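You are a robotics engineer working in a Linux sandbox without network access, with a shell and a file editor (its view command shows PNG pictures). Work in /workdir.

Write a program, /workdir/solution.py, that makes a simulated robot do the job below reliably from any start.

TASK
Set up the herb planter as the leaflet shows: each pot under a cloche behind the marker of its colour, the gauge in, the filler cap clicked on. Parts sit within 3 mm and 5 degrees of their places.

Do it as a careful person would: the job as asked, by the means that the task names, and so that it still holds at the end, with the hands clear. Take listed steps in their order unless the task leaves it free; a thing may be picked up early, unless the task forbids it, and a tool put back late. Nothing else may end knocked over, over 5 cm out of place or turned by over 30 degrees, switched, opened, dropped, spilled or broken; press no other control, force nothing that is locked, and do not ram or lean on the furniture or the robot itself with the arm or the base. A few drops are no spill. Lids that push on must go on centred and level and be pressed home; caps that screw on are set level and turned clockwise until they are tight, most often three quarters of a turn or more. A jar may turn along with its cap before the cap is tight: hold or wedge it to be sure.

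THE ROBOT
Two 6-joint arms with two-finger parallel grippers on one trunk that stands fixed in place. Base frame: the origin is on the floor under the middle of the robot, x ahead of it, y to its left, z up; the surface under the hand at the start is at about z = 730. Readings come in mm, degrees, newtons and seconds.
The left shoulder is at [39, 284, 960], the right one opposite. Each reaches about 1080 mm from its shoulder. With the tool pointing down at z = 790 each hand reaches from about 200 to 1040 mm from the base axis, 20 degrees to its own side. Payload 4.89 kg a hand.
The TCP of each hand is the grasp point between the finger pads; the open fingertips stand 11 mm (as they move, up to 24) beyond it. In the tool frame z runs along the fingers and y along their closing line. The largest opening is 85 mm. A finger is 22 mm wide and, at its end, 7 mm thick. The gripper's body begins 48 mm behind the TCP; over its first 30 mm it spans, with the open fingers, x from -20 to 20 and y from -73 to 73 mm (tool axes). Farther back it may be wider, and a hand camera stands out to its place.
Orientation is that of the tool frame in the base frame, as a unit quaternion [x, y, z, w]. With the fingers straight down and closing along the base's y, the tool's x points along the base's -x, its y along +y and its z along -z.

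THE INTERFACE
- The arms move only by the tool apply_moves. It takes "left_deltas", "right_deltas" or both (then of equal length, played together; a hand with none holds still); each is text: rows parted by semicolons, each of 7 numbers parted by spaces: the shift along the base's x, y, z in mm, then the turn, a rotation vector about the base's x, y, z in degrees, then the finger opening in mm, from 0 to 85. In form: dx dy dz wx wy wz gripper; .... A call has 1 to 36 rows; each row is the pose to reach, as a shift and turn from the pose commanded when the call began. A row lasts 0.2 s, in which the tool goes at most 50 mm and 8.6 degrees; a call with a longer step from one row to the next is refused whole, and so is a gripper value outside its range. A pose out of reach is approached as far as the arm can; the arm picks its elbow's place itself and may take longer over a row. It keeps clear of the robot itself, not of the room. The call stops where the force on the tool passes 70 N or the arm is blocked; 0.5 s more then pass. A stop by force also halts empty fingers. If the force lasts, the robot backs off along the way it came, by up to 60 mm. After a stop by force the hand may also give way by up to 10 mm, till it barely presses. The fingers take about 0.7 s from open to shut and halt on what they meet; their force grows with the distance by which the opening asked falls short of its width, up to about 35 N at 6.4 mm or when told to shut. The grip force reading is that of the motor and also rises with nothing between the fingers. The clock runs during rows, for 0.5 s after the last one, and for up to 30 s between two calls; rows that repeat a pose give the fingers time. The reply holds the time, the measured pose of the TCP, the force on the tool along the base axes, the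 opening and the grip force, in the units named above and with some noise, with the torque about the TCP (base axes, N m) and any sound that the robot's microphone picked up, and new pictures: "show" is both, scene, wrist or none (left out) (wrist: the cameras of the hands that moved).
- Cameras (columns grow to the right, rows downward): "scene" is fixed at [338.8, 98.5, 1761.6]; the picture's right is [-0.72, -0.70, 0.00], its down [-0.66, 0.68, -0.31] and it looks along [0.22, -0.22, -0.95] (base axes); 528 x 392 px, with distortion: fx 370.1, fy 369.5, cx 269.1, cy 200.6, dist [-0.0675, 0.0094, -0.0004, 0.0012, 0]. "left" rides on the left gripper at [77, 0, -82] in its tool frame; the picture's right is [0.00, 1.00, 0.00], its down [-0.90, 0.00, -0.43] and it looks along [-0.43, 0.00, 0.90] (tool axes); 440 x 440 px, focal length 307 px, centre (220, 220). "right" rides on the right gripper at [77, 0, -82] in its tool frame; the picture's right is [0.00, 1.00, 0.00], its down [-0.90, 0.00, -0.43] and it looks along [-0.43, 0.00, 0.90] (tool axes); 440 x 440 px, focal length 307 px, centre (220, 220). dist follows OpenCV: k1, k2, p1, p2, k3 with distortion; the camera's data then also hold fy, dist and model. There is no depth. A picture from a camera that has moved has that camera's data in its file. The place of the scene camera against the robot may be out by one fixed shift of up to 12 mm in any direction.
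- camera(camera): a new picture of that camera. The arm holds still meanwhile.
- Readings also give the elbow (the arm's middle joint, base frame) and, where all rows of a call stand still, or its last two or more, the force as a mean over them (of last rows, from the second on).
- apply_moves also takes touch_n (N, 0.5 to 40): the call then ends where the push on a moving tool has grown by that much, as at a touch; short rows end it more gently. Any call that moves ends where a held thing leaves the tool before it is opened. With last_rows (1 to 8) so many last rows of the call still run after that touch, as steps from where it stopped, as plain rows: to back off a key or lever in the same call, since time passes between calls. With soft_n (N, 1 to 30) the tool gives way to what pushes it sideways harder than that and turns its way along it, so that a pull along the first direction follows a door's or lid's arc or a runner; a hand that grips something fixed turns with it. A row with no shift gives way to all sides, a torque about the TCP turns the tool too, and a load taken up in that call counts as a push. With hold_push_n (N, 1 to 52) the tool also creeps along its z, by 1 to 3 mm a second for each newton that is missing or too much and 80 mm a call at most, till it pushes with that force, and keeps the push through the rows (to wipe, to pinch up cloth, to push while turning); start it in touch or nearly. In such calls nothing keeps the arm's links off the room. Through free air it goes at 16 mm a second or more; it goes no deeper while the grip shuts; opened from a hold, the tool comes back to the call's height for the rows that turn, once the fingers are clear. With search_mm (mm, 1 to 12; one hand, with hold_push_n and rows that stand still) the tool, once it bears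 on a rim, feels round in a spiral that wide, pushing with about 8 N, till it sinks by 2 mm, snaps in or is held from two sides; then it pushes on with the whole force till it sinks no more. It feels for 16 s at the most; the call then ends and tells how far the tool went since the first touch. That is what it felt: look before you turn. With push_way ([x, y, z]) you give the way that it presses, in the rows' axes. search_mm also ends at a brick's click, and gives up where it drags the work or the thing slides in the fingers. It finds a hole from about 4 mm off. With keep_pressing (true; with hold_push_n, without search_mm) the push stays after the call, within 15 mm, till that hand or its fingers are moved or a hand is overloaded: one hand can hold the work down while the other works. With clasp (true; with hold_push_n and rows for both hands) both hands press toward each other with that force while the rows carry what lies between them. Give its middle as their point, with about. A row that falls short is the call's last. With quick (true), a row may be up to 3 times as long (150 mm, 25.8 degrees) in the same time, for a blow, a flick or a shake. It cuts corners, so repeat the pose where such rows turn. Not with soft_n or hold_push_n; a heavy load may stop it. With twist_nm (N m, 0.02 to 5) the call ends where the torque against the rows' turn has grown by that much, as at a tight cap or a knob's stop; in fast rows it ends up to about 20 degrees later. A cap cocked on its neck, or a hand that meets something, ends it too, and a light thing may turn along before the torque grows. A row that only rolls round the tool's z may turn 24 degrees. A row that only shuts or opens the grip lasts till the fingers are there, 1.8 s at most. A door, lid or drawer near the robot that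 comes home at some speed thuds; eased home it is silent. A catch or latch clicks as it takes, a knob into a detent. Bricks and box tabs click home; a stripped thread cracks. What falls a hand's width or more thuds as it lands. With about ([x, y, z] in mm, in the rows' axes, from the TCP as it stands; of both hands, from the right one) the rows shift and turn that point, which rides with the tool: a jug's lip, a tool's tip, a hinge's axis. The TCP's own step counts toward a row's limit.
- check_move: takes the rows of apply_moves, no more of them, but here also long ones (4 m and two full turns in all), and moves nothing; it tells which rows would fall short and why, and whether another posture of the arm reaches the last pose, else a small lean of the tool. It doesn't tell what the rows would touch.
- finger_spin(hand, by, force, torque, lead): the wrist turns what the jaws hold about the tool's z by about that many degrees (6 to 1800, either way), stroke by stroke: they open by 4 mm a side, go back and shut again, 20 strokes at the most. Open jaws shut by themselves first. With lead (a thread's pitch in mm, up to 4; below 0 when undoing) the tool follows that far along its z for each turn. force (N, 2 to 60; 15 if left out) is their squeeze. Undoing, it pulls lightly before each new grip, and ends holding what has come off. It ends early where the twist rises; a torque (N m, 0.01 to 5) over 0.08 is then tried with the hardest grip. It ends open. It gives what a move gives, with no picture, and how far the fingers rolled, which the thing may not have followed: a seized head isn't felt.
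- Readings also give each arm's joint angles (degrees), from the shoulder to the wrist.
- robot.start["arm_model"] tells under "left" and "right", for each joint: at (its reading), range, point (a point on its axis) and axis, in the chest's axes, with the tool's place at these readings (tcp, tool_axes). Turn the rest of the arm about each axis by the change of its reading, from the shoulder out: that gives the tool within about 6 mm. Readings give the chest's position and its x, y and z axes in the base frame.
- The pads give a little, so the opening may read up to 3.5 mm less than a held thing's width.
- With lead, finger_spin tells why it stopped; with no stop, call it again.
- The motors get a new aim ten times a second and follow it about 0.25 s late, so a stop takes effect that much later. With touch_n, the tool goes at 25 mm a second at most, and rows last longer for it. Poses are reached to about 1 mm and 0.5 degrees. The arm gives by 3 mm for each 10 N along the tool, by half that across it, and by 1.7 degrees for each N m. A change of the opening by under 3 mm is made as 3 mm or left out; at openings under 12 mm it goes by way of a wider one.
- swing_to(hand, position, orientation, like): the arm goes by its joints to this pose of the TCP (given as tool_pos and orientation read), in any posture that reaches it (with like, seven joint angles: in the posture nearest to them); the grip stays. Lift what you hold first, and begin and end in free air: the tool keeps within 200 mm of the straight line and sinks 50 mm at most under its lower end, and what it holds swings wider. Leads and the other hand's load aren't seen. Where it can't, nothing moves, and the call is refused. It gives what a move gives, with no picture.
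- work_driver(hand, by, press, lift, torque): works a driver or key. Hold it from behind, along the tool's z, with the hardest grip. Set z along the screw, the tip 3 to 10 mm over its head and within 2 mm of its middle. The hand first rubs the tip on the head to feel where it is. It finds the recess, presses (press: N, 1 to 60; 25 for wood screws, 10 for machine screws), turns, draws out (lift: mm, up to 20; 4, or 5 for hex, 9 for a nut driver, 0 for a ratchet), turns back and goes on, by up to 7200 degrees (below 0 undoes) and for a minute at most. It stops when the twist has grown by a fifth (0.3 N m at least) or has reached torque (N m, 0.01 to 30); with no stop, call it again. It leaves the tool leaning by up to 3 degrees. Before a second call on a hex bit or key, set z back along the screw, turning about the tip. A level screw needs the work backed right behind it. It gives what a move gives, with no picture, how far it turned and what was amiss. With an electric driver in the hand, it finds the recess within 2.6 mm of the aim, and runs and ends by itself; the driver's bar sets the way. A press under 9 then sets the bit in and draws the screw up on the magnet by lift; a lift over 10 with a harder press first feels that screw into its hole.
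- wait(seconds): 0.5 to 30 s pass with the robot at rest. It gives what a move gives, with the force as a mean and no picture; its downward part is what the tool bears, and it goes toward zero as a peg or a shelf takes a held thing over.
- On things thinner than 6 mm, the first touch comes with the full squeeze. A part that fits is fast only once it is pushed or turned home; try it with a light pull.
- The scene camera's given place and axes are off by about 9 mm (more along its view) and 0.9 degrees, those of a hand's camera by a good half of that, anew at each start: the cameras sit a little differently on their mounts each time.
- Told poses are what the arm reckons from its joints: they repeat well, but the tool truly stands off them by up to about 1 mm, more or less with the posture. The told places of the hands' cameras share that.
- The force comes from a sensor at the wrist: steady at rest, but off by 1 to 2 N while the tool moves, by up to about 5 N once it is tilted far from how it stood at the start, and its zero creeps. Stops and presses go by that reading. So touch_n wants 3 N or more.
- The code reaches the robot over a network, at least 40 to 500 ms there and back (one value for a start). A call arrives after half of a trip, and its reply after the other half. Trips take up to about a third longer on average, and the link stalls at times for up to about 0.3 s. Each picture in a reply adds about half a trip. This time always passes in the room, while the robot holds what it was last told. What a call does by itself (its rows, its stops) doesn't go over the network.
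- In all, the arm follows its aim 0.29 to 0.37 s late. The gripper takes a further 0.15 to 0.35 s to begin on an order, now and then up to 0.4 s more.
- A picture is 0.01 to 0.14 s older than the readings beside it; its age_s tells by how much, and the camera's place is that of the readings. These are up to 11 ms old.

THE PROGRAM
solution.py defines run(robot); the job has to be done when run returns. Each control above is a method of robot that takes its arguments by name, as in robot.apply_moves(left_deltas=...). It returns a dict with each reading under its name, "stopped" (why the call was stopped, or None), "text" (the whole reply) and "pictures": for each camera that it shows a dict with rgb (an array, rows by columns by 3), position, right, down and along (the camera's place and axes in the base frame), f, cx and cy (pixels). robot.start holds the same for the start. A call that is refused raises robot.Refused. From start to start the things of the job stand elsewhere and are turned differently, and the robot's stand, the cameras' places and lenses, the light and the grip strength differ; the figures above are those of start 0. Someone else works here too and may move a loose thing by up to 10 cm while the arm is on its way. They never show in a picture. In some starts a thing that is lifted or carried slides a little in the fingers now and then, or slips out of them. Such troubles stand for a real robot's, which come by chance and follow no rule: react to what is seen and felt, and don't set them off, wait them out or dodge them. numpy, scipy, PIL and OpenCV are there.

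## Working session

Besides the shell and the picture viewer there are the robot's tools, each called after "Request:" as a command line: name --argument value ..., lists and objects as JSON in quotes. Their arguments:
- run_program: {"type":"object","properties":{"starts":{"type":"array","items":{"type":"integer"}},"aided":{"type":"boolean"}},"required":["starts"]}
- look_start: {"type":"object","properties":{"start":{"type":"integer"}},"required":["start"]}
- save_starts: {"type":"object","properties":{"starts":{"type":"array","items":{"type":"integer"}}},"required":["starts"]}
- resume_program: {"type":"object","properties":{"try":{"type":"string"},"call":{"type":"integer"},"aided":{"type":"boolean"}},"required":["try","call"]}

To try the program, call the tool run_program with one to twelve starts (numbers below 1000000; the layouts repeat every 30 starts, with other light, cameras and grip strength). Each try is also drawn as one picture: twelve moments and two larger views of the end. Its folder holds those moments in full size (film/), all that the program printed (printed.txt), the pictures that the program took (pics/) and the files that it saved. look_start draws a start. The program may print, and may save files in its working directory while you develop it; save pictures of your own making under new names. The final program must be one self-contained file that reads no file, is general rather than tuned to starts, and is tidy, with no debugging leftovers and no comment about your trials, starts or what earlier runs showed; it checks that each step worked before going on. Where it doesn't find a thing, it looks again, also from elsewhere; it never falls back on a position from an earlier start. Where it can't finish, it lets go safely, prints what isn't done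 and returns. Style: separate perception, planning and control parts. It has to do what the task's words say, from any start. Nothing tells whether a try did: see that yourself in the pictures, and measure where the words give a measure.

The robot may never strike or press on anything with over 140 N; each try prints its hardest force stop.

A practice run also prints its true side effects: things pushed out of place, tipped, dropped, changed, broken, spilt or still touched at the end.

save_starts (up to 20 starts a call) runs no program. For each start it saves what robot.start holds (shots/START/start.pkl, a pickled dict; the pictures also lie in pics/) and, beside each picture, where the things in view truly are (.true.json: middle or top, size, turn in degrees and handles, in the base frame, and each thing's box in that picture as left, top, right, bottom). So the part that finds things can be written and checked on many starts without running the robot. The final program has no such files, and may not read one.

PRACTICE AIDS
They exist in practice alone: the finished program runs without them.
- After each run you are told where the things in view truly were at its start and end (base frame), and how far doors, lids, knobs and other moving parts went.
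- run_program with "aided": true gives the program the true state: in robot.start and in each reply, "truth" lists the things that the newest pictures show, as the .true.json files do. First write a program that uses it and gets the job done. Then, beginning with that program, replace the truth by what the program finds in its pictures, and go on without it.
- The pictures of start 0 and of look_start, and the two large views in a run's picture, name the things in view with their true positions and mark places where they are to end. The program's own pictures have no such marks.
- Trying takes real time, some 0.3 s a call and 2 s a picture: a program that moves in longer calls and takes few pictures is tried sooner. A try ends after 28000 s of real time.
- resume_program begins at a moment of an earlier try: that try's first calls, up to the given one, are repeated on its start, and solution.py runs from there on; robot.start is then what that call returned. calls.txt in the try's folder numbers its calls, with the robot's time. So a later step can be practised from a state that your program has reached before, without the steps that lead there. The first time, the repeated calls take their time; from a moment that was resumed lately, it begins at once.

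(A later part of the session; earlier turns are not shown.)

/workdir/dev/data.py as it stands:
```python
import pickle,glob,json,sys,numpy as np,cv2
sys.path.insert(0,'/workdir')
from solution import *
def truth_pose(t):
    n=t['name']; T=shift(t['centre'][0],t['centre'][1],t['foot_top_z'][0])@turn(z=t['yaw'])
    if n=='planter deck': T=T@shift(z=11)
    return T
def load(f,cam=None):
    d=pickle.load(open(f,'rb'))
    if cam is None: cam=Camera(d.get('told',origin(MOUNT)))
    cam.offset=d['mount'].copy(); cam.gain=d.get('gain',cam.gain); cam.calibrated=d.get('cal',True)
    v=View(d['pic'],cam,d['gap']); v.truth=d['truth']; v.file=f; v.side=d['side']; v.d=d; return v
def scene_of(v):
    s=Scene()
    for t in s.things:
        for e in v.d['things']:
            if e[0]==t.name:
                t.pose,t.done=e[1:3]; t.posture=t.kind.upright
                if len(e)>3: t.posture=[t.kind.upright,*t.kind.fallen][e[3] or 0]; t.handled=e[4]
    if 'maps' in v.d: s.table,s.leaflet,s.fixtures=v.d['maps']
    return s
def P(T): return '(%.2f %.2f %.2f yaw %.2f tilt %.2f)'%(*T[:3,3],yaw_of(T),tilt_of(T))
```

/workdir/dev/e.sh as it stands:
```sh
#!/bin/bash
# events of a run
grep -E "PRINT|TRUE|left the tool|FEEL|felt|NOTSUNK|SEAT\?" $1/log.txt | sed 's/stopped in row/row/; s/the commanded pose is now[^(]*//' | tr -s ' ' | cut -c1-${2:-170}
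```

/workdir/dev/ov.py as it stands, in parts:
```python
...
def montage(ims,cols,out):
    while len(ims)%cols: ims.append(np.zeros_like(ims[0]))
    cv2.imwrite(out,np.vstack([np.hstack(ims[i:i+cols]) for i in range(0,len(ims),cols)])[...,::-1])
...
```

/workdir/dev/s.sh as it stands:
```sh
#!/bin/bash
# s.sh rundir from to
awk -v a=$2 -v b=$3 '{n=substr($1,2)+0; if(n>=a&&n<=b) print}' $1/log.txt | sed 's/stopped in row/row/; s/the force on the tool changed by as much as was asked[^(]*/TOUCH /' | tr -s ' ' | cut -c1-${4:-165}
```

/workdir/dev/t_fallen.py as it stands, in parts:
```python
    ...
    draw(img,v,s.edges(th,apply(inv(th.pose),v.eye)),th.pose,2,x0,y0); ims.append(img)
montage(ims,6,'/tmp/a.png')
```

Request:
run_program --starts '[33,39,40,41,42,43,44,45,46,47,48,49]' --aided true

```text
start 33: the program ran to its end; ended at 886 s after 531 calls; force stops 0; side effects: none; picture: runs/022_start33/film.png
truly, at the start (base frame, mm): planter trough middle [711.0, -91.0, 759.0], turned -46.0 degrees; planter deck middle [792.0, 171.0, 753.0], turned -2.0 degrees; red basil pot middle [870.0, -331.0, 768.0], turned -73.0 degrees; red basil marker middle [724.0, 296.0, 759.0], turned -2.0 degrees; cloche middle [700.0, -455.0, 778.0], turned -90.0 degrees; yellow chives pot middle [700.0, -345.0, 768.0], turned -90.0 degrees; yellow chives marker middle [769.0, 294.0, 759.0], turned -2.0 degrees; cloche middle [795.0, -455.0, 778.0], turned -90.0 degrees; blue parsley pot middle [782.0, -338.0, 768.0], turned -173.0 degrees; blue parsley marker middle [679.0, 297.0, 759.0], turned -2.0 degrees; cloche middle [890.0, -455.0, 778.0], turned -90.0 degrees; water gauge middle [836.0, 292.0, 783.0], turned -92.0 degrees; filler cap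 middle [906.0, 290.0, 748.0], turned -92.0 degrees; planter deck board middle [793.0, 221.0, 750.0], turned -92.0 degrees
truly, at the end (base frame, mm): planter trough middle [501.0, -21.0, 759.0], turned -90.0 degrees; planter deck middle [501.0, -21.0, 794.0], turned -90.0 degrees; red basil pot middle [512.0, 71.0, 778.0], turned -44.0 degrees; red basil marker middle [460.0, 71.0, 811.0], turned -90.0 degrees; cloche middle [512.0, -5.0, 830.0], turned -45.0 degrees; yellow chives pot middle [511.0, -5.0, 778.0], turned -46.0 degrees; yellow chives marker middle [460.0, -5.0, 811.0], turned -91.0 degrees; cloche middle [511.0, -81.0, 830.0], turned -60.0 degrees; blue parsley pot middle [511.0, -82.0, 778.0], turned -128.0 degrees; blue parsley marker middle [459.0, -81.0, 811.0], turned -90.0 degrees; cloche middle [513.0, 71.0, 830.0], turned -46.0 degrees; water gauge middle [480.0, -138.0, 788.0], turned -107.0 degrees; filler cap middle [522.0, -138.0, 801.0], turned -122.0 degrees
The planter is set up.

start 39: the program ran to its end; ended at 919 s after 535 calls; force stops 0; side effects: none; picture: runs/022_start39/film.png
truly, at the start (base frame, mm): planter trough middle [679.0, -158.0, 759.0], turned 101.0 degrees; planter deck middle [745.0, 100.0, 753.0], turned 0.0 degrees; red basil pot middle [840.0, -395.0, 768.0], turned -90.0 degrees; red basil marker middle [673.0, 222.0, 759.0], turned 0.0 degrees; cloche middle [650.0, -505.0, 778.0], turned -90.0 degrees; yellow chives pot middle [650.0, -395.0, 768.0], turned -90.0 degrees; yellow chives marker middle [718.0, 222.0, 759.0], turned 0.0 degrees; cloche middle [746.0, -488.0, 778.0], turned -135.0 degrees; blue parsley pot middle [745.0, -395.0, 768.0], turned -90.0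 degrees; blue parsley marker middle [628.0, 222.0, 759.0], turned 0.0 degrees; cloche middle [840.0, -505.0, 778.0], turned -90.0 degrees; water gauge middle [785.0, 222.0, 783.0], turned -90.0 degrees; filler cap middle [852.0, 203.0, 748.0], turned -176.0 degrees; planter deck board middle [745.0, 150.0, 750.0], turned -90.0 degrees; herb pot board middle [745.0, -450.0, 735.0], turned -90.0 degrees
truly, at the end (base frame, mm): planter trough middle [450.0, -20.0, 759.0], turned -90.0 degrees; planter deck middle [450.0, -19.0, 794.0], turned -90.0 degrees; red basil pot middle [460.0, 73.0, 778.0], turned -60.0 degrees; red basil marker middle [408.0, 73.0, 811.0], turned -91.0 degrees; cloche middle [460.0, 72.0, 830.0], turned -30.0 degrees; yellow chives pot middle [460.0, -3.0, 778.0], turned -60.0 degrees; yellow chives marker middle [408.0, -3.0, 811.0], turned -91.0 degrees; cloche middle [461.0, -3.0, 830.0], turned -90.0 degrees; blue parsley pot middle [460.0, -80.0, 778.0], turned -46.0 degrees; blue parsley marker middle [408.0, -79.0, 811.0], turned -91.0 degrees; cloche middle [461.0, -79.0, 830.0], turned -46.0 degrees; water gauge middle [430.0, -136.0, 788.0], turned -105.0 degrees; filler cap middle [472.0, -136.0, 801.0], turned -177.0 degrees; herb pot board middle [745.0, -450.0, 735.0], turned -90.0 degrees
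The planter is set up.

start 40: the program ran to its end; ended at 1054 s after 569 calls; force stops 0; side effects: none; picture: runs/022_start40/film.png
truly, at the start (base frame, mm): planter trough middle [651.0, -111.0, 759.0], turned 12.0 degrees; planter deck middle [695.0, 150.0, 753.0], turned 0.0 degrees; red basil pot middle [793.0, -362.0, 768.0], turned 84.0 degrees; red basil marker middle [623.0, 272.0, 759.0], turned 0.0 degrees; cloche middle [600.0, -455.0, 778.0], turned -90.0 degrees; yellow chives pot middle [600.0, -345.0, 768.0], turned -90.0 degrees; yellow chives marker middle [668.0, 272.0, 759.0], turned 0.0 degrees; cloche middle [695.0, -455.0, 778.0], turned -90.0 degrees; blue parsley pot middle [708.0, -335.0, 768.0], turned -124.0 degrees; blue parsley marker middle [578.0, 272.0, 759.0], turned 0.0 degrees; cloche middle [790.0, -455.0, 778.0], turned -90.0 degrees; water gauge middle [735.0, 272.0, 783.0], turned -90.0 degrees; filler cap middle [811.0, 253.0, 748.0], turned 85.0 degrees; planter deck board middle [695.0, 200.0, 750.0], turned -90.0 degrees
truly, at the end (base frame, mm): planter trough middle [421.0, -19.0, 759.0], turned 90.0 degrees; planter deck middle [421.0, -19.0, 794.0], turned -90.0 degrees; red basil pot middle [431.0, 74.0, 778.0], turned 109.0 degrees; red basil marker middle [379.0, 74.0, 811.0], turned -90.0 degrees; cloche middle [430.0, 75.0, 830.0], turned -30.0 degrees; yellow chives pot middle [431.0, -2.0, 778.0], turned -59.0 degrees; yellow chives marker middle [379.0, -2.0, 811.0], turned -90.0 degrees; cloche middle [430.0, -1.0, 830.0], turned -45.0 degrees; blue parsley pot middle [431.0, -78.0, 778.0], turned -121.0 degrees; blue parsley marker middle [379.0, -78.0, 811.0],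 turned -90.0 degrees; cloche middle [431.0, -77.0, 830.0], turned -46.0 degrees; water gauge middle [401.0, -135.0, 788.0], turned -105.0 degrees; filler cap middle [443.0, -136.0, 801.0], turned 25.0 degrees; herb pot board middle [695.0, -400.0, 735.0], turned -90.0 degrees
the blue pot: it slipped out of the fingers
The planter is set up.

start 41: the program ran to its end; ended at 908 s after 553 calls; force stops 0; side effects: none; picture: runs/022_start41/film.png
truly, at the start (base frame, mm): planter trough middle [817.0, -245.0, 759.0], turned -90.0 degrees; planter deck middle [845.0, 0.0, 753.0], turned 0.0 degrees; red basil pot middle [932.0, -507.0, 768.0], turned 92.0 degrees; red basil marker middle [773.0, 122.0, 759.0], turned 0.0 degrees; cloche middle [750.0, -605.0, 778.0], turned -90.0 degrees; yellow chives pot middle [750.0, -495.0, 768.0], turned -90.0 degrees; yellow chives marker middle [818.0, 122.0, 759.0], turned 0.0 degrees; cloche middle [845.0, -605.0, 778.0], turned -90.0 degrees; blue parsley pot middle [845.0, -495.0, 768.0], turned -90.0 degrees; blue parsley marker middle [728.0, 122.0, 759.0], turned 0.0 degrees; cloche middle [940.0, -605.0, 778.0], turned -90.0 degrees; water gauge middle [885.0, 122.0, 783.0], turned -90.0 degrees; filler cap middle [973.0, 104.0, 748.0], turned -137.0 degrees
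truly, at the end (base frame, mm): planter trough middle [551.0, -19.0, 759.0], turned 90.0 degrees; planter deck middle [550.0, -18.0, 794.0], turned -90.0 degrees; red basil pot middle [559.0, 74.0, 778.0], turned 122.0 degrees; red basil marker middle [508.0, 74.0, 811.0], turned -90.0 degrees; cloche middle [559.0, 74.0, 830.0], turned -30.0 degrees; yellow chives pot middle [560.0, -3.0, 778.0], turned -88.0 degrees; yellow chives marker middle [508.0, -3.0, 811.0], turned -90.0 degrees; cloche middle [560.0, -2.0, 830.0], turned -30.0 degrees; blue parsley pot middle [560.0, -78.0, 778.0], turned -45.0 degrees; blue parsley marker middle [508.0, -79.0, 811.0], turned -90.0 degrees; cloche middle [560.0, -78.0, 830.0], turned -45.0 degrees; water gauge middle [531.0, -135.0, 788.0], turned -105.0 degrees; filler cap middle [573.0, -135.0, 801.0], turned 149.0 degrees
the yellow pot: a finger met something on the way down
The planter is set up.

start 42: the program ran to its end; ended at 863 s after 534 calls; force stops 0; side effects: none; picture: runs/022_start42/film.png
truly, at the start (base frame, mm): planter trough middle [725.0, -218.0, 759.0], turned -10.0 degrees; planter deck middle [716.0, -25.0, 753.0], turned -14.0 degrees; red basil pot middle [840.0, -495.0, 768.0], turned -90.0 degrees; red basil marker middle [670.0, 112.0, 759.0], turned 1.0 degrees; cloche middle [650.0, -605.0, 778.0], turned -90.0 degrees; yellow chives pot middle [647.0, -477.0, 768.0], turned -78.0 degrees; yellow chives marker middle [715.0, 113.0, 759.0], turned 1.0 degrees; cloche middle [745.0, -605.0, 778.0], turned -90.0 degrees; blue parsley pot middle [745.0, -495.0, 768.0], turned -90.0 degrees; blue parsley marker middle [625.0, 111.0, 759.0], turned 1.0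 degrees; cloche middle [840.0, -605.0, 778.0], turned -90.0 degrees; water gauge middle [782.0, 114.0, 783.0], turned -89.0 degrees; filler cap middle [838.0, 122.0, 748.0], turned 142.0 degrees; leaflet middle [1010.0, -250.0, 863.0], turned -90.0 degrees; herb pot board middle [745.0, -550.0, 735.0], turned -90.0 degrees; planter deck board middle [744.0, 41.0, 750.0], turned -89.0 degrees
truly, at the end (base frame, mm): planter trough middle [437.0, -19.0, 759.0], turned -91.0 degrees; planter deck middle [437.0, -19.0, 794.0], turned -91.0 degrees; red basil pot middle [448.0, 72.0, 778.0], turned -60.0 degrees; red basil marker middle [396.0, 73.0, 811.0], turned -91.0 degrees; cloche middle [448.0, 71.0, 830.0], turned -31.0 degrees; yellow chives pot middle [446.0, -4.0, 778.0], turned -33.0 degrees; yellow chives marker middle [395.0, -3.0, 811.0], turned -91.0 degrees; cloche middle [446.0, -3.0, 830.0], turned -31.0 degrees; blue parsley pot middle [447.0, -80.0, 778.0], turned -46.0 degrees; blue parsley marker middle [394.0, -79.0, 811.0], turned -90.0 degrees; cloche middle [446.0, -80.0, 830.0], turned -31.0 degrees; water gauge middle [416.0, -137.0, 788.0], turned -89.0 degrees; filler cap middle [458.0, -137.0, 801.0], turned 109.0 degrees; herb pot board middle [745.0, -550.0, 735.0], turned -90.0 degrees
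The planter is set up.

start 43: the program ran to its end; ended at 1025 s after 537 calls; force stops 0; side effects: none; picture: runs/022_start43/film.png
truly, at the start (base frame, mm): planter trough middle [758.0, -251.0, 759.0], turned 69.0 degrees; planter deck middle [846.0, 7.0, 753.0], turned 1.0 degrees; red basil pot middle [940.0, -495.0, 768.0], turned -90.0 degrees; red basil marker middle [771.0, 128.0, 759.0], turned 1.0 degrees; cloche middle [750.0, -605.0, 778.0], turned -90.0 degrees; yellow chives pot middle [750.0, -495.0, 768.0], turned -90.0 degrees; yellow chives marker middle [816.0, 128.0, 759.0], turned 1.0 degrees; cloche middle [834.0, -596.0, 778.0], turned -9.0 degrees; blue parsley pot middle [838.0, -479.0, 768.0], turned -91.0 degrees; blue parsley marker middle [726.0, 127.0, 759.0], turned 1.0 degrees; cloche middle [940.0, -605.0, 778.0], turned -90.0 degrees; water gauge middle [883.0, 130.0, 783.0], turned -89.0 degrees; filler cap middle [953.0, 131.0, 748.0], turned -89.0 degrees
truly, at the end (base frame, mm): planter trough middle [540.0, -23.0, 759.0], turned -90.0 degrees; planter deck middle [540.0, -23.0, 794.0], turned -90.0 degrees; red basil pot middle [549.0, 69.0, 778.0], turned -60.0 degrees; red basil marker middle [498.0, 68.0, 811.0], turned -90.0 degrees; cloche middle [549.0, 69.0, 830.0], turned -30.0 degrees; yellow chives pot middle [550.0, -7.0, 778.0], turned -45.0 degrees; yellow chives marker middle [498.0, -8.0, 811.0], turned -90.0 degrees; cloche middle [551.0, -82.0, 830.0], turned 37.0 degrees; blue parsley pot middle [551.0, -83.0, 778.0], turned 44.0 degrees; blue parsley marker middle [499.0, -84.0, 811.0], turned -90.0 degrees; cloche middle [550.0, -7.0, 830.0], turned -30.0 degrees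; water gauge middle [520.0, -141.0, 788.0], turned -103.0 degrees; filler cap middle [563.0, -140.0, 801.0], turned -103.0 degrees
The planter is set up.

start 44: the program ran to its end; ended at 1002 s after 542 calls; force stops 0; side effects: none; picture: runs/022_start44/film.png
truly, at the start (base frame, mm): planter trough middle [648.0, -271.0, 759.0], turned 38.0 degrees; planter deck middle [745.0, 0.0, 753.0], turned 0.0 degrees; red basil pot middle [840.0, -495.0, 768.0], turned -90.0 degrees; red basil marker middle [673.0, 122.0, 759.0], turned 0.0 degrees; cloche middle [650.0, -605.0, 778.0], turned -90.0 degrees; yellow chives pot middle [650.0, -495.0, 768.0], turned -90.0 degrees; yellow chives marker middle [718.0, 122.0, 759.0], turned 0.0 degrees; cloche middle [745.0, -605.0, 778.0], turned -90.0 degrees; blue parsley pot middle [746.0, -471.0, 768.0], turned -17.0 degrees; blue parsley marker middle [628.0, 122.0, 759.0], turned 0.0 degrees; cloche middle [840.0, -605.0, 778.0], turned -90.0 degrees; water gauge middle [785.0, 122.0, 783.0], turned -90.0 degrees; filler cap middle [855.0, 122.0, 748.0], turned -90.0 degrees; planter deck board middle [745.0, 50.0, 750.0], turned -90.0 degrees; herb pot board middle [745.0, -550.0, 735.0], turned -90.0 degrees
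truly, at the end (base frame, mm): planter trough middle [439.0, -20.0, 759.0], turned 90.0 degrees; planter deck middle [439.0, -20.0, 794.0], turned -90.0 degrees; red basil pot middle [449.0, 73.0, 778.0], turned -60.0 degrees; red basil marker middle [396.0, 73.0, 811.0], turned -90.0 degrees; cloche middle [448.0, -3.0, 830.0], turned -37.0 degrees; yellow chives pot middle [448.0, -3.0, 778.0], turned -45.0 degrees; yellow chives marker middle [397.0, -4.0, 811.0], turned -90.0 degrees; cloche middle [450.0, 73.0, 830.0], turned -30.0 degrees; blue parsley pot middle [449.0, -79.0, 778.0], turned 28.0 degrees; blue parsley marker middle [396.0, -79.0, 811.0], turned -90.0 degrees; cloche middle [448.0, -79.0, 830.0], turned -30.0 degrees; water gauge middle [418.0, -136.0, 788.0], turned -105.0 degrees; filler cap middle [461.0, -137.0, 801.0], turned -105.0 degrees; herb pot board middle [745.0, -550.0, 735.0], turned -90.0 degrees
The planter is set up.

start 45: the program ran to its end; ended at 856 s after 554 calls; force stops 0; side effects: none; picture: runs/022_start45/film.png
truly, at the start (base frame, mm): planter trough middle [637.0, -130.0, 759.0], turned -4.0 degrees; planter deck middle [745.0, 50.0, 753.0], turned 0.0 degrees; red basil pot middle [835.0, -462.0, 768.0], turned -95.0 degrees; red basil marker middle [673.0, 172.0, 759.0], turned 0.0 degrees; cloche middle [637.0, -556.0, 778.0], turned -95.0 degrees; yellow chives pot middle [646.0, -447.0, 768.0], turned -95.0 degrees; yellow chives marker middle [718.0, 172.0, 759.0], turned 0.0 degrees; cloche middle [728.0, -549.0, 778.0], turned -149.0 degrees; blue parsley pot middle [740.0, -454.0, 768.0], turned -95.0 degrees; blue parsley marker middle [628.0, 172.0, 759.0],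 turned 0.0 degrees; cloche middle [826.0, -571.0, 778.0], turned -95.0 degrees; water gauge middle [785.0, 172.0, 783.0], turned -90.0 degrees; filler cap middle [855.0, 172.0, 748.0], turned -90.0 degrees; leaflet middle [1010.0, -200.0, 863.0], turned -90.0 degrees; herb pot board middle [736.0, -509.0, 735.0], turned -95.0 degrees; planter deck board middle [745.0, 100.0, 750.0], turned -90.0 degrees
truly, at the end (base frame, mm): planter trough middle [450.0, -21.0, 759.0], turned -90.0 degrees; planter deck middle [451.0, -20.0, 794.0], turned -90.0 degrees; red basil pot middle [460.0, 72.0, 778.0], turned -65.0 degrees; red basil marker middle [408.0, 71.0, 811.0], turned -90.0 degrees; cloche middle [460.0, 72.0, 830.0], turned -34.0 degrees; yellow chives pot middle [461.0, -4.0, 778.0], turned -65.0 degrees; yellow chives marker middle [408.0, -5.0, 811.0], turned -90.0 degrees; cloche middle [461.0, -4.0, 830.0], turned -89.0 degrees; blue parsley pot middle [461.0, -80.0, 778.0], turned -50.0 degrees; blue parsley marker middle [409.0, -80.0, 811.0], turned -90.0 degrees; cloche middle [461.0, -79.0, 830.0], turned -35.0 degrees; water gauge middle [431.0, -137.0, 788.0], turned -106.0 degrees; filler cap middle [473.0, -137.0, 801.0], turned -120.0 degrees; herb pot board middle [736.0, -509.0, 735.0], turned -95.0 degrees
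the red pot: it is not between the fingers
The planter is set up.

start 46: the program ran to its end; ended at 846 s after 533 calls; force stops 0; side effects: none; picture: runs/022_start46/film.png
truly, at the start (base frame, mm): planter trough middle [576.0, -111.0, 759.0], turned 41.0 degrees; planter deck middle [598.0, 158.0, 753.0], turned -3.0 degrees; red basil pot middle [737.0, -353.0, 768.0], turned -92.0 degrees; red basil marker middle [573.0, 272.0, 759.0], turned 0.0 degrees; cloche middle [543.0, -456.0, 778.0], turned -92.0 degrees; yellow chives pot middle [547.0, -346.0, 768.0], turned -92.0 degrees; yellow chives marker middle [618.0, 272.0, 759.0], turned 0.0 degrees; cloche middle [638.0, -460.0, 778.0], turned -92.0 degrees; blue parsley pot middle [642.0, -350.0, 768.0], turned -92.0 degrees; blue parsley marker middle [528.0, 272.0, 759.0], turned 0.0 degrees; cloche middle [733.0, -463.0, 778.0], turned -92.0 degrees; water gauge middle [685.0, 272.0, 783.0], turned -90.0 degrees; filler cap middle [755.0, 272.0, 748.0], turned -90.0 degrees; planter deck board middle [645.0, 200.0, 750.0], turned -90.0 degrees; leaflet middle [910.0, -100.0, 863.0], turned -90.0 degrees
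truly, at the end (base frame, mm): planter trough middle [370.0, -81.0, 759.0], turned 90.0 degrees; planter deck middle [369.0, -81.0, 794.0], turned -90.0 degrees; red basil pot middle [380.0, 12.0, 778.0], turned -62.0 degrees; cloche middle [379.0, 11.0, 830.0], turned -33.0 degrees; yellow chives pot middle [379.0, -65.0, 778.0], turned -62.0 degrees; yellow chives marker middle [327.0, -64.0, 811.0], turned -91.0 degrees; cloche middle [379.0, -65.0, 830.0], turned -48.0 degrees; blue parsley pot middle [379.0, -141.0, 778.0], turned -47.0 degrees; blue parsley marker middle [327.0, -141.0, 811.0], turned -90.0 degrees; water gauge middle [349.0, -198.0, 788.0], turned -121.0 degrees; filler cap middle [391.0, -198.0, 801.0], turned -120.0 degrees; herb pot board middle [640.0, -405.0, 735.0], turned -92.0 degrees
The planter is set up.

start 47: the program ran to its end; ended at 1728 s after 817 calls; force stops 0; side effects: none; picture: runs/022_start47/film.png
truly, at the start (base frame, mm): planter trough middle [736.0, -256.0, 759.0], turned -22.0 degrees; planter deck middle [745.0, -50.0, 753.0], turned 0.0 degrees; red basil pot middle [834.0, -558.0, 768.0], turned -98.0 degrees; red basil marker middle [673.0, 72.0, 759.0], turned 0.0 degrees; cloche middle [631.0, -641.0, 778.0], turned -98.0 degrees; yellow chives pot middle [646.0, -532.0, 768.0], turned -98.0 degrees; yellow chives marker middle [718.0, 72.0, 759.0], turned 0.0 degrees; cloche middle [725.0, -654.0, 778.0], turned -98.0 degrees; blue parsley pot middle [744.0, -526.0, 768.0], turned -123.0 degrees; blue parsley marker middle [628.0, 72.0, 759.0], turned 0.0 degrees; cloche middle [820.0, -667.0, 778.0], turned -98.0 degrees; water gauge middle [785.0, 72.0, 783.0],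 turned -90.0 degrees; filler cap middle [855.0, 72.0, 748.0], turned -90.0 degrees; planter deck board middle [745.0, 0.0, 750.0], turned -90.0 degrees
truly, at the end (base frame, mm): planter trough middle [450.0, -22.0, 759.0], turned -90.0 degrees; planter deck middle [450.0, -21.0, 794.0], turned -90.0 degrees; red basil pot middle [461.0, 71.0, 778.0], turned -53.0 degrees; red basil marker middle [409.0, 71.0, 811.0], turned -90.0 degrees; cloche middle [461.0, -5.0, 830.0], turned -38.0 degrees; yellow chives pot middle [461.0, -5.0, 778.0], turned -163.0 degrees; yellow chives marker middle [409.0, -5.0, 811.0], turned -91.0 degrees; cloche middle [460.0, -80.0, 830.0], turned -36.0 degrees; blue parsley pot middle [460.0, -81.0, 778.0], turned -138.0 degrees; blue parsley marker middle [408.0, -81.0, 811.0], turned -90.0 degrees; cloche middle [462.0, 70.0, 830.0], turned -38.0 degrees; water gauge middle [430.0, -138.0, 788.0], turned -90.0 degrees; filler cap middle [472.0, -138.0, 801.0], turned -120.0 degrees; herb pot board middle [733.0, -600.0, 735.0], turned -98.0 degrees
the yellow pot: it slipped out of the fingers
the yellow pot: no hand can get at it
the yellow pot: no hand can get at it
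the yellow pot: no hand can get at it
the yellow pot: no hand can get at it
the yellow pot: no hand can get at it
the yellow pot: no hand can get at it
the yellow pot: no hand can get at it
the yellow pot: no hand can get at it
the yellow pot: no hand can get at it
the yellow pot: no hand can get at it
the yellow pot: no hand can get at it
the yellow pot: no hand can get at it
the yellow pot: no hand can get at it
the yellow pot: no hand can get at it
the yellow pot: no hand can get at it
the yellow pot: no hand can get at it
the yellow pot: no hand can get at it
the yellow pot: no hand can get at it
the yellow pot: it slipped out of the fingers
The planter is set up.

start 48: the program ran to its end; ended at 1713 s after 764 calls; force stops 0; side effects: none; picture: runs/022_start48/film.png
truly, at the start (base frame, mm): planter trough middle [698.0, -284.0, 759.0], turned 29.0 degrees; planter deck middle [795.0, -50.0, 753.0], turned 0.0 degrees; red basil pot middle [885.0, -527.0, 768.0], turned 29.0 degrees; red basil marker middle [723.0, 72.0, 759.0], turned 0.0 degrees; cloche middle [700.0, -655.0, 778.0], turned -90.0 degrees; yellow chives pot middle [700.0, -545.0, 768.0], turned -90.0 degrees; yellow chives marker middle [768.0, 72.0, 759.0], turned 0.0 degrees; cloche middle [795.0, -655.0, 778.0], turned -90.0 degrees; blue parsley pot middle [795.0, -545.0, 768.0], turned -90.0 degrees; blue parsley marker middle [678.0, 72.0, 759.0], turned 0.0 degrees; cloche middle [890.0, -655.0, 778.0], turned -90.0 degrees; water gauge middle [835.0, 72.0, 783.0], turned -90.0 degrees; filler cap middle [888.0, 59.0, 748.0], turned -96.0 degrees; planter deck board middle [795.0, 0.0, 750.0], turned -90.0 degrees; herb pot board middle [795.0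, -600.0, 735.0], turned -90.0 degrees; leaflet middle [1060.0, -300.0, 863.0], turned -90.0 degrees
truly, at the end (base frame, mm): planter trough middle [499.0, -17.0, 759.0], turned 90.0 degrees; planter deck middle [499.0, -18.0, 794.0], turned -90.0 degrees; red basil pot middle [509.0, 75.0, 778.0], turned 15.0 degrees; red basil marker middle [457.0, 74.0, 811.0], turned -90.0 degrees; cloche middle [509.0, 74.0, 830.0], turned -30.0 degrees; yellow chives pot middle [509.0, -2.0, 778.0], turned -44.0 degrees; yellow chives marker middle [457.0, -2.0, 811.0], turned -90.0 degrees; cloche middle [509.0, -2.0, 830.0], turned -33.0 degrees; blue parsley pot middle [509.0, -77.0, 778.0], turned -152.0 degrees; blue parsley marker middle [457.0, -78.0, 811.0], turned -90.0 degrees; cloche middle [509.0, -77.0, 830.0], turned -31.0 degrees; water gauge middle [478.0, -135.0, 788.0], turned -90.0 degrees; filler cap middle [521.0, -135.0, 801.0], turned -104.0 degrees
the deck: it slipped out of the fingers
the red pot: it slipped out of the fingers
the red pot: no hand can get at it
the red pot: no hand can get at it
the red pot: no hand can get at it
the red pot: no hand can get at it
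the red pot: no hand can get at it
the yellow pot: it slipped out of the fingers
the blue pot: it slipped out of the fingers
the red pot: no hand can get at it
the red pot: no hand can get at it
the red pot: no hand can get at it
the red pot: a finger met something on the way down
the red pot: no hand can get at it
The planter is set up.

start 49: the program ran to its end; ended at 948 s after 553 calls; force stops 0; side effects: none; picture: runs/022_start49/film.png
truly, at the start (base frame, mm): planter trough middle [832.0, -283.0, 759.0], turned -18.0 degrees; planter deck middle [845.0, -50.0, 753.0], turned 0.0 degrees; red basil pot middle [935.0, -545.0, 768.0], turned -88.0 degrees; red basil marker middle [773.0, 72.0, 759.0], turned 0.0 degrees; cloche middle [748.0, -660.0, 778.0], turned -88.0 degrees; yellow chives pot middle [752.0, -532.0, 768.0], turned 20.0 degrees; yellow chives marker middle [818.0, 72.0, 759.0], turned 0.0 degrees; cloche middle [843.0, -658.0, 778.0], turned -88.0 degrees; blue parsley pot middle [840.0, -548.0, 768.0], turned -88.0 degrees; blue parsley marker middle [728.0, 72.0, 759.0], turned 0.0 degrees; cloche middle [938.0, -655.0, 778.0], turned -88.0 degrees; water gauge middle [885.0, 72.0, 783.0], turned -90.0 degrees; filler cap middle [955.0, 72.0, 748.0], turned -90.0 degrees; planter deck board middle [845.0, 0.0, 750.0], turned -90.0 degrees
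truly, at the end (base frame, mm): planter trough middle [550.0, -20.0, 759.0], turned -90.0 degrees; planter deck middle [550.0, -20.0, 794.0], turned -90.0 degrees; red basil pot middle [560.0, 72.0, 778.0], turned 31.0 degrees; red basil marker middle [508.0, 72.0, 811.0], turned -91.0 degrees; cloche middle [560.0, -4.0, 830.0], turned -30.0 degrees; yellow chives pot middle [560.0, -4.0, 778.0], turned 80.0 degrees; yellow chives marker middle [508.0, -4.0, 811.0], turned -91.0 degrees; cloche middle [560.0, 73.0, 830.0], turned -29.0 degrees; blue parsley pot middle [559.0, -80.0, 778.0], turned -29.0 degrees; blue parsley marker middle [507.0, -80.0, 811.0], turned -90.0 degrees; cloche middle [559.0, -80.0, 830.0], turned -45.0 degrees; water gauge middle [529.0, -137.0, 788.0], turned -90.0 degrees; filler cap middle [571.0, -137.0, 801.0], turned -90.0 degrees
the red pot: it is not between the fingers
The planter is set up.
```

```bash
cd /workdir; for s in 47 48 ; do echo "== $s"; dev/e.sh runs/022_start$s 150 | uniq -f2 ; done; grep -E " seat (the red marker|cloche)" runs/022_start46/log.txt | tail -4 | cut -c1-130; grep -n "look v" runs/022_start47/log.txt | sed -n '56,64p' | cut -c1-90;  grep -n "look v" runs/022_start48/log.txt | sed -n '52,60p' | cut -c1-90
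```

```text
== 47
[47 96s] TRUE planter trough [450.0, -22.0, 759.0] yaw -90.0 tilt 0
[199 378s] TRUE yellow chives pot [652.0, -562.0, 768.0] yaw -98.0 tilt 0
[213 405s] STOP row 9 (right hand): the held thing left the tool; (635.5 -446.4 913.7 yaw 33.1 tilt 0.0) [ 0.6 -0.1 0.8] gap 24.4
[213 405s] PRINT the yellow pot: it slipped out of the fingers
[218 415s] TRUE yellow chives pot [679.0, -580.0, 764.0] yaw -121.0 tilt 78
[220 420s] SEAT? the yellow pot [55, 56] [ 0. 0. -0.] [-0. -0. 0.] 0.00/0/8.0 err [-218.7 574.3 14. ] ttilt 78
[225 438s] PRINT the yellow pot: no hand can get at it
[230 448s] SEAT? the yellow pot [57, 58] [ 0. 0. -0.] [-0. -0. 0.] 0.00/0/8.0 err [-215.7 576.3 14. ] ttilt 78
[235 468s] PRINT the yellow pot: no hand can get at it
[240 478s] SEAT? the yellow pot [59, 60] [ 0. 0. -0.] [-0. -0. 0.] 0.00/0/8.0 err [-215.7 576.3 14. ] ttilt 78
[245 498s] PRINT the yellow pot: no hand can get at it
[248 502s] TRUE yellow chives pot [673.0, -577.0, 764.0] yaw -110.0 tilt 78
[250 507s] SEAT? the yellow pot [61, 62] [ 0. 0. -0.] [-0. -0. 0.] 0.00/0/8.0 err [-212.7 571.3 14. ] ttilt 78
[255 527s] PRINT the yellow pot: no hand can get at it
[260 537s] SEAT? the yellow pot [63, 64] [ 0. 0. -0.] [-0. -0. 0.] 0.00/0/8.0 err [-213.7 571.3 14. ] ttilt 78
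[265 556s] PRINT the yellow pot: no hand can get at it
[327 669s] NOTSUNK the red marker [ 0.5 0.1 15.3] F [ 0.1 -0.1 0.1]
[464 902s] SEAT? the yellow pot [115, 116] [ 0. -0. 0.] [-0. 0. 0.] 0.00/0/8.0 err [-211.9 571.2 14. ] ttilt 78
[469 920s] PRINT the yellow pot: no hand can get at it
[474 930s] SEAT? the yellow pot [117, 118] [ 0. -0. 0.] [-0. 0. 0.] 0.00/0/8.0 err [-211.9 571.2 14. ] ttilt 78
[479 949s] PRINT the yellow pot: no hand can get at it
[484 958s] SEAT? the yellow pot [119, 120] [ 0. -0. 0.] [-0. 0. 0.] 0.00/0/8.0 err [-211.9 571.2 14. ] ttilt 78
[489 978s] PRINT the yellow pot: no hand can get at it
[494 987s] SEAT? the yellow pot [121, 122] [ 0. -0. 0.] [-0. 0. 0.] 0.00/0/8.0 err [-211.9 571.2 14. ] ttilt 78
[499 1006s] PRINT the yellow pot: no hand can get at it
[504 1016s] SEAT? the yellow pot [123, 124] [ 0. -0. 0.] [-0. 0. 0.] 0.00/0/8.0 err [-211.9 571.2 14. ] ttilt 78
[509 1035s] PRINT the yellow pot: no hand can get at it
[514 1045s] SEAT? the yellow pot [125, 126] [ 0. -0. 0.] [-0. 0. 0.] 0.00/0/8.0 err [-211.9 571.2 14. ] ttilt 78
[519 1064s] PRINT the yellow pot: no hand can get at it
[529 1086s] SEAT? the yellow pot [129, 130] [-0. 0. 0.] [-0. 0. 0.] 0.00/0/8.0 err [-213.5 572. 14. ] ttilt 78
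[534 1105s] PRINT the yellow pot: no hand can get at it
[539 1115s] SEAT? the yellow pot [131, 132] [-0. 0. 0.] [-0. 0. 0.] 0.00/0/8.0 err [-213.5 572. 14. ] ttilt 78
[544 1134s] PRINT the yellow pot: no hand can get at it
[549 1144s] SEAT? the yellow pot [133, 134] [-0. 0. 0.] [-0. 0. 0.] 0.00/0/8.0 err [-213.5 572. 14. ] ttilt 78
[554 1162s] PRINT the yellow pot: no hand can get at it
[559 1172s] SEAT? the yellow pot [135, 136] [-0. 0. 0.] [-0. 0. 0.] 0.00/0/8.0 err [-214.5 572. 14. ] ttilt 78
[564 1191s] PRINT the yellow pot: no hand can get at it
[569 1200s] SEAT? the yellow pot [137, 138] [-0. 0. 0.] [-0. 0. 0.] 0.00/0/8.0 err [-214.5 572. 14. ] ttilt 78
[574 1220s] PRINT the yellow pot: no hand can get at it
[579 1230s] SEAT? the yellow pot [139, 140] [-0. 0. 0.] [-0. 0. 0.] 0.00/0/8.0 err [-214.5 572. 14. ] ttilt 78
[584 1249s] PRINT the yellow pot: no hand can get at it
[665 1397s] SEAT? the yellow pot [161, 162] [0. 0. 0.] [-0. 0. -0.] 0.00/0/8.0 err [-214.4 572. 14. ] ttilt 78
[670 1416s] PRINT the yellow pot: no hand can get at it
[673 1421s] TRUE yellow chives pot [686.0, -577.0, 764.0] yaw -147.0 tilt 78
[675 1426s] SEAT? the yellow pot [163, 164] [0. 0. 0.] [-0. 0. -0.] 0.00/0/8.0 err [-225.4 572. 14. ] ttilt 78
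[691 1462s] STOP row 6 (right hand): the held thing left the tool; (633.0 -120.4 929.8 yaw 61.4 tilt 48.8) [ 0.3 0.3 -2.7] gap 1.2
[691 1462s] PRINT the yellow pot: it slipped out of the fingers
[697 1475s] TRUE yellow chives pot [455.0, -242.0, 754.0] yaw -24.0 tilt 78
[699 1480s] SEAT? the yellow pot [168, 169] [ 3.7 -5.2 0.4] [ 0. 0. -0.] 0.22/34/0.4 err [ 0.4 233.3 24.4] ttilt 78
[703 1493s] SEAT? the yellow pot [170, 171] [-1.9 2.1 0.8] [-0. -0. 0.] 0.19/64/0.2 err [ 7.7 238.7 24.9] ttilt 78
[817 1728s] PRINT The planter is set up.
== 48
[47 106s] TRUE planter trough [499.0, -17.0, 759.0] yaw 90.0 tilt 0
[78 166s] STOP row 5 (right hand): the held thing left the tool; (795.1 -93.3 886.8 yaw -0.0 tilt 0.3) [ 0.2 -0.1 -0.3] gap 0.0
[78 166s] PRINT the deck: it slipped out of the fingers
[85 180s] SEAT? the deck [25, 26] [0. 0. 0.] [ 0. -0. -0.] 0.00/0/8.0 err [-296.6 32.9 41.5] yaw -89.8
[152 320s] FEEL from (520.4 -134.5 829.3 yaw -59.7 tilt 0.1)
[153 324s] felt [ -0.5 0.3 -10.4] [-0.76 0.92 6.78] time: 323.6 left_tool_pos: [519.9, -134.2, 818.9] left_orientation: [0.498, 0.867, -0.001, -0.002]
[182 384s] STOP row 7 (right hand): the held thing left the tool; (664.5 -31.1 914.4 yaw 24.6 tilt 0.2) [-0.1 0.6 -0.1] gap 31.7
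[182 384s] PRINT the red pot: it slipped out of the fingers
[187 393s] TRUE red basil pot [589.0, -24.0, 754.0] yaw -161.0 tilt 78
[189 399s] SEAT? the red pot [50, 51] [-1.8 -0.7 -0.5] [-0. 0. -0.] 0.22/39/0.4 err [-81.4 100.3 23.5] ttilt 78
[194 420s] PRINT the red pot: no hand can get at it
[200 436s] SEAT? the red pot [52, 53] [-2.3 -1.3 -1.8] [-0. -0. 0.] 0.20/58/0.3 err [-82. 99.8 22.2] ttilt 78
[205 458s] PRINT the red pot: no hand can get at it
[211 475s] SEAT? the red pot [54, 55] [-5.7 -0.6 -5.4] [0. 0. 0.] 0.23/68/0.2 err [-81.3 103.2 18.6] ttilt 78
[216 497s] PRINT the red pot: no hand can get at it
[222 513s] SEAT? the red pot [56, 57] [-1.7 -1.3 -1.4] [-0. -0. 0.] 0.22/63/0.3 err [-82.1 99.2 22.6] ttilt 78
[227 535s] PRINT the red pot: no hand can get at it
[233 552s] SEAT? the red pot [58, 59] [-4.4 -0.7 -3.4] [-0. 0. 0.] 0.21/61/0.3 err [-81.4 100.9 20.6] ttilt 78
[238 573s] PRINT the red pot: no hand can get at it
[256 612s] STOP row 4 (right hand): the held thing left the tool; (700.4 -545.9 910.2 yaw -14.9 tilt 0.4) [ 0.5 1.2 -0.8] gap 1.6
[256 612s] PRINT the yellow pot: it slipped out of the fingers
[261 621s] TRUE yellow chives pot [684.0, -535.0, 768.0] yaw -89.0 tilt 0
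[263 626s] SEAT? the yellow pot [64, 65] [ 0. 0. -0.] [ 0. -0. 0.] 0.00/0/8.0 err [-176. 533.5 10. ]
[316 734s] STOP row 5 (right hand): the held thing left the tool; (795.6 -545.1 912.2 yaw -15.2 tilt 0.3) [ 0. 0.9 -0.7] gap 44.5
[316 734s] PRINT the blue pot: it slipped out of the fingers
[321 743s] TRUE blue parsley pot [871.0, -504.0, 764.0] yaw 133.0 tilt 78
[323 748s] SEAT? the blue pot [79, 80] [ 0. 0. -0.] [ 0. 0. -0.] 0.00/0/8.0 err [-362.1 426.7 14. ] ttilt 78
[533 1163s] SEAT? the red pot [129, 130] [-2.9 -0.8 -1.4] [-0. -0. 0.] 0.22/64/0.3 err [-80.6 98.9 22.6] ttilt 78
[538 1186s] PRINT the red pot: no hand can get at it
[541 1190s] TRUE red basil pot [618.0, 30.0, 754.0] yaw -167.0 tilt 78
[543 1195s] SEAT? the red pot [131, 132] [-4.2 0. -2.9] [-0. 0. 0.] 0.17/53/0.3 err [-109.7 48.2 21.1] ttilt 78
[549 1223s] PRINT the red pot: no hand can get at it
[554 1235s] SEAT? the red pot [133, 134] [-0.1 -2.9 0.8] [0. 0. 0.] 0.16/47/0.2 err [-112.6 44.1 24.8] ttilt 78
[559 1254s] PRINT the red pot: no hand can get at it
[562 1261s] TRUE red basil pot [589.0, 82.0, 754.0] yaw -169.0 tilt 78
[564 1266s] SEAT? the red pot [135, 136] [ -1.6 -2.7 -15.1] [-0. 0. 0.] 0.21/64/0.2 err [-83.5 -6.5 8.9] ttilt 78
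[578 1306s] PRINT the red pot: a finger met something on the way down
[581 1313s] TRUE red basil pot [592.0, 143.0, 754.0] yaw -169.0 tilt 78
[583 1318s] SEAT? the red pot [139, 140] [ 1.9 -0.7 -19.7] [ 0. 0. -0.] 0.32/95/0.2 err [-84.5 -70.9 4.3] ttilt 78
[588 1338s] PRINT the red pot: no hand can get at it
[591 1343s] TRUE red basil pot [624.0, 138.0, 754.0] yaw -156.0 tilt 78
[593 1348s] SEAT? the red pot [141, 142] [ 2.1 -2.3 0.1] [-0. 0. 0.] 0.24/63/0.3 err [-118.1 -66.1 24.1] ttilt 78
[764 1713s] PRINT The planter is set up.
[532 840s]    seat the red marker [133, 134] [-0.2 -0.   1.6] [-0.   0.   0.5] 0.86/126/0.3 err [ 0.6 -0.5  2.2] yaw 0.1
[532 840s]    seat cloche 1 [133, 134] [ 0.2 -0.2  0.1] [0. 0. 0.] 0.96/95/0.2 err [ 0.4 -0.2  0.1]
[532 840s]    seat cloche 2 [133, 134] [ 0.8 -0.6  0.2] [0. 0. 0.] 1.00/99/0.1 err [-0.4 -0.8  0.2]
[532 840s]    seat cloche 3 [133, 134] [-0.5 -0.3  0.3] [ 0. -0. -0.] 1.00/69/0.1 err [-0.5 -0.6  0.3]
196:[220 420s] look v056 right (635.7 -446.4 970.1 yaw 47.4 tilt 0.1) gap 84.7
213:[228 443s] look v057 right (679.3 -580.5 970.0 yaw -64.7 tilt 0.3) gap 84.7
214:[230 448s] look v058 right (678.8 -580.5 970.2 yaw 35.4 tilt 0.0) gap 84.7
236:[238 473s] look v059 right (676.5 -581.7 970.0 yaw -64.3 tilt 0.3) gap 84.7
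237:[240 478s] look v060 right (676.4 -581.4 969.8 yaw 34.9 tilt 0.2) gap 84.7
259:[248 502s] look v061 right (676.6 -581.6 969.5 yaw -64.6 tilt 0.3) gap 85.3
261:[250 507s] look v062 right (676.6 -581.7 969.5 yaw 35.4 tilt 0.0) gap 85.3
283:[258 532s] look v063 right (673.9 -577.9 970.2 yaw -64.3 tilt 0.1) gap 84.7
284:[260 537s] look v064 right (674.0 -577.0 970.2 yaw 35.3 tilt 0.2) gap 84.7
207:[198 431s] look v052 right (589.6 -24.9 969.4 yaw -13.3 tilt 0.3) gap 85.1
208:[200 436s] look v053 right (589.8 -23.5 969.9 yaw 86.8 tilt 0.5) gap 85.1
232:[209 470s] look v054 right (589.4 -23.8 970.7 yaw -13.0 tilt 0.2) gap 84.8
233:[211 475s] look v055 right (589.3 -23.7 970.0 yaw 86.7 tilt 0.2) gap 84.8
257:[220 508s] look v056 right (589.7 -23.4 970.1 yaw -13.0 tilt 0.2) gap 85.1
258:[222 513s] look v057 right (589.1 -22.7 970.2 yaw 86.6 tilt 0.2) gap 85.1
282:[231 546s] look v058 right (589.3 -22.8 969.4 yaw -13.1 tilt 0.2) gap 85.1
283:[233 552s] look v059 right (589.6 -22.9 970.2 yaw 86.6 tilt 0.2) gap 85.1
309:[242 586s] look v060 right (699.6 -545.8 929.5 yaw -14.9 tilt 0.3) gap 85.1
```

```bash
cd /workdir && python - <<'E'
import sys; sys.path.insert(0,'dev')
from ov import *
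ims=[]
for r,n in (('47',58),('47',62),('47',164),('48',53),('48',134),('48',142)):
    v=load('runs/022_start%s/v%03d.pkl'%(r,n)); im=np.ascontiguousarray(v.raw).copy(); cv2.putText(im,'%s:%d'%(r,n),(4,14),0,0.5,(255,255,255),1); ims.append(im)
montage(ims,3,'/tmp/a.png')
E
dev/s.sh runs/022_start47 220 235 | grep -v " fit " ; dev/s.sh runs/022_start48 189 205 | grep -v " fit "
```

```text
[220 420s] look v056 right (635.7 -446.4 970.1 yaw 47.4 tilt 0.1) gap 84.7
[220 420s] SEAT? the yellow pot [55, 56] [ 0. 0. -0.] [-0. -0. 0.] 0.00/0/8.0 err [-218.7 574.3 14. ] ttilt 78
[224 434s] STOP row 9 (right hand): TOUCH (679.6 -580.1 816.8 yaw -14.7 tilt 0.4) [ 0.3 -0.2 1.9] gap 0.0
[225 438s] PRINT the yellow pot: no hand can get at it
[228 443s] look v057 right (679.3 -580.5 970.0 yaw -64.7 tilt 0.3) gap 84.7
[230 448s] look v058 right (678.8 -580.5 970.2 yaw 35.4 tilt 0.0) gap 84.7
[230 448s] SEAT? the yellow pot [57, 58] [ 0. 0. -0.] [-0. -0. 0.] 0.00/0/8.0 err [-215.7 576.3 14. ] ttilt 78
[234 464s] STOP row 8 (right hand): TOUCH (676.1 -581.7 818.0 yaw -15.2 tilt 0.3) [ 0.1 -0.1 2. ] gap 0.0
[235 468s] PRINT the yellow pot: no hand can get at it
[189 399s] look v051 right (664.6 -31.0 969.6 yaw 82.5 tilt 0.0) gap 85.1
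[189 399s] SEAT? the red pot [50, 51] [-1.8 -0.7 -0.5] [-0. 0. -0.] 0.22/39/0.4 err [-81.4 100.3 23.5] ttilt 78
[193 416s] STOP row 9 (right hand): TOUCH (590.1 -23.7 805.1 yaw -179.8 tilt 0.1) [0.1 1.2 0.1] gap 0.0
[194 420s] PRINT the red pot: no hand can get at it
[198 431s] look v052 right (589.6 -24.9 969.4 yaw -13.3 tilt 0.3) gap 85.1
[200 436s] look v053 right (589.8 -23.5 969.9 yaw 86.8 tilt 0.5) gap 85.1
[200 436s] SEAT? the red pot [52, 53] [-2.3 -1.3 -1.8] [-0. -0. 0.] 0.20/58/0.3 err [-82. 99.8 22.2] ttilt 78
[204 454s] STOP row 9 (right hand): TOUCH (589.3 -23.4 805.1 yaw 180.0 tilt 0.1) [-0.3 0.5 -0.4] gap 0.0
[205 458s] PRINT the red pot: no hand can get at it
```

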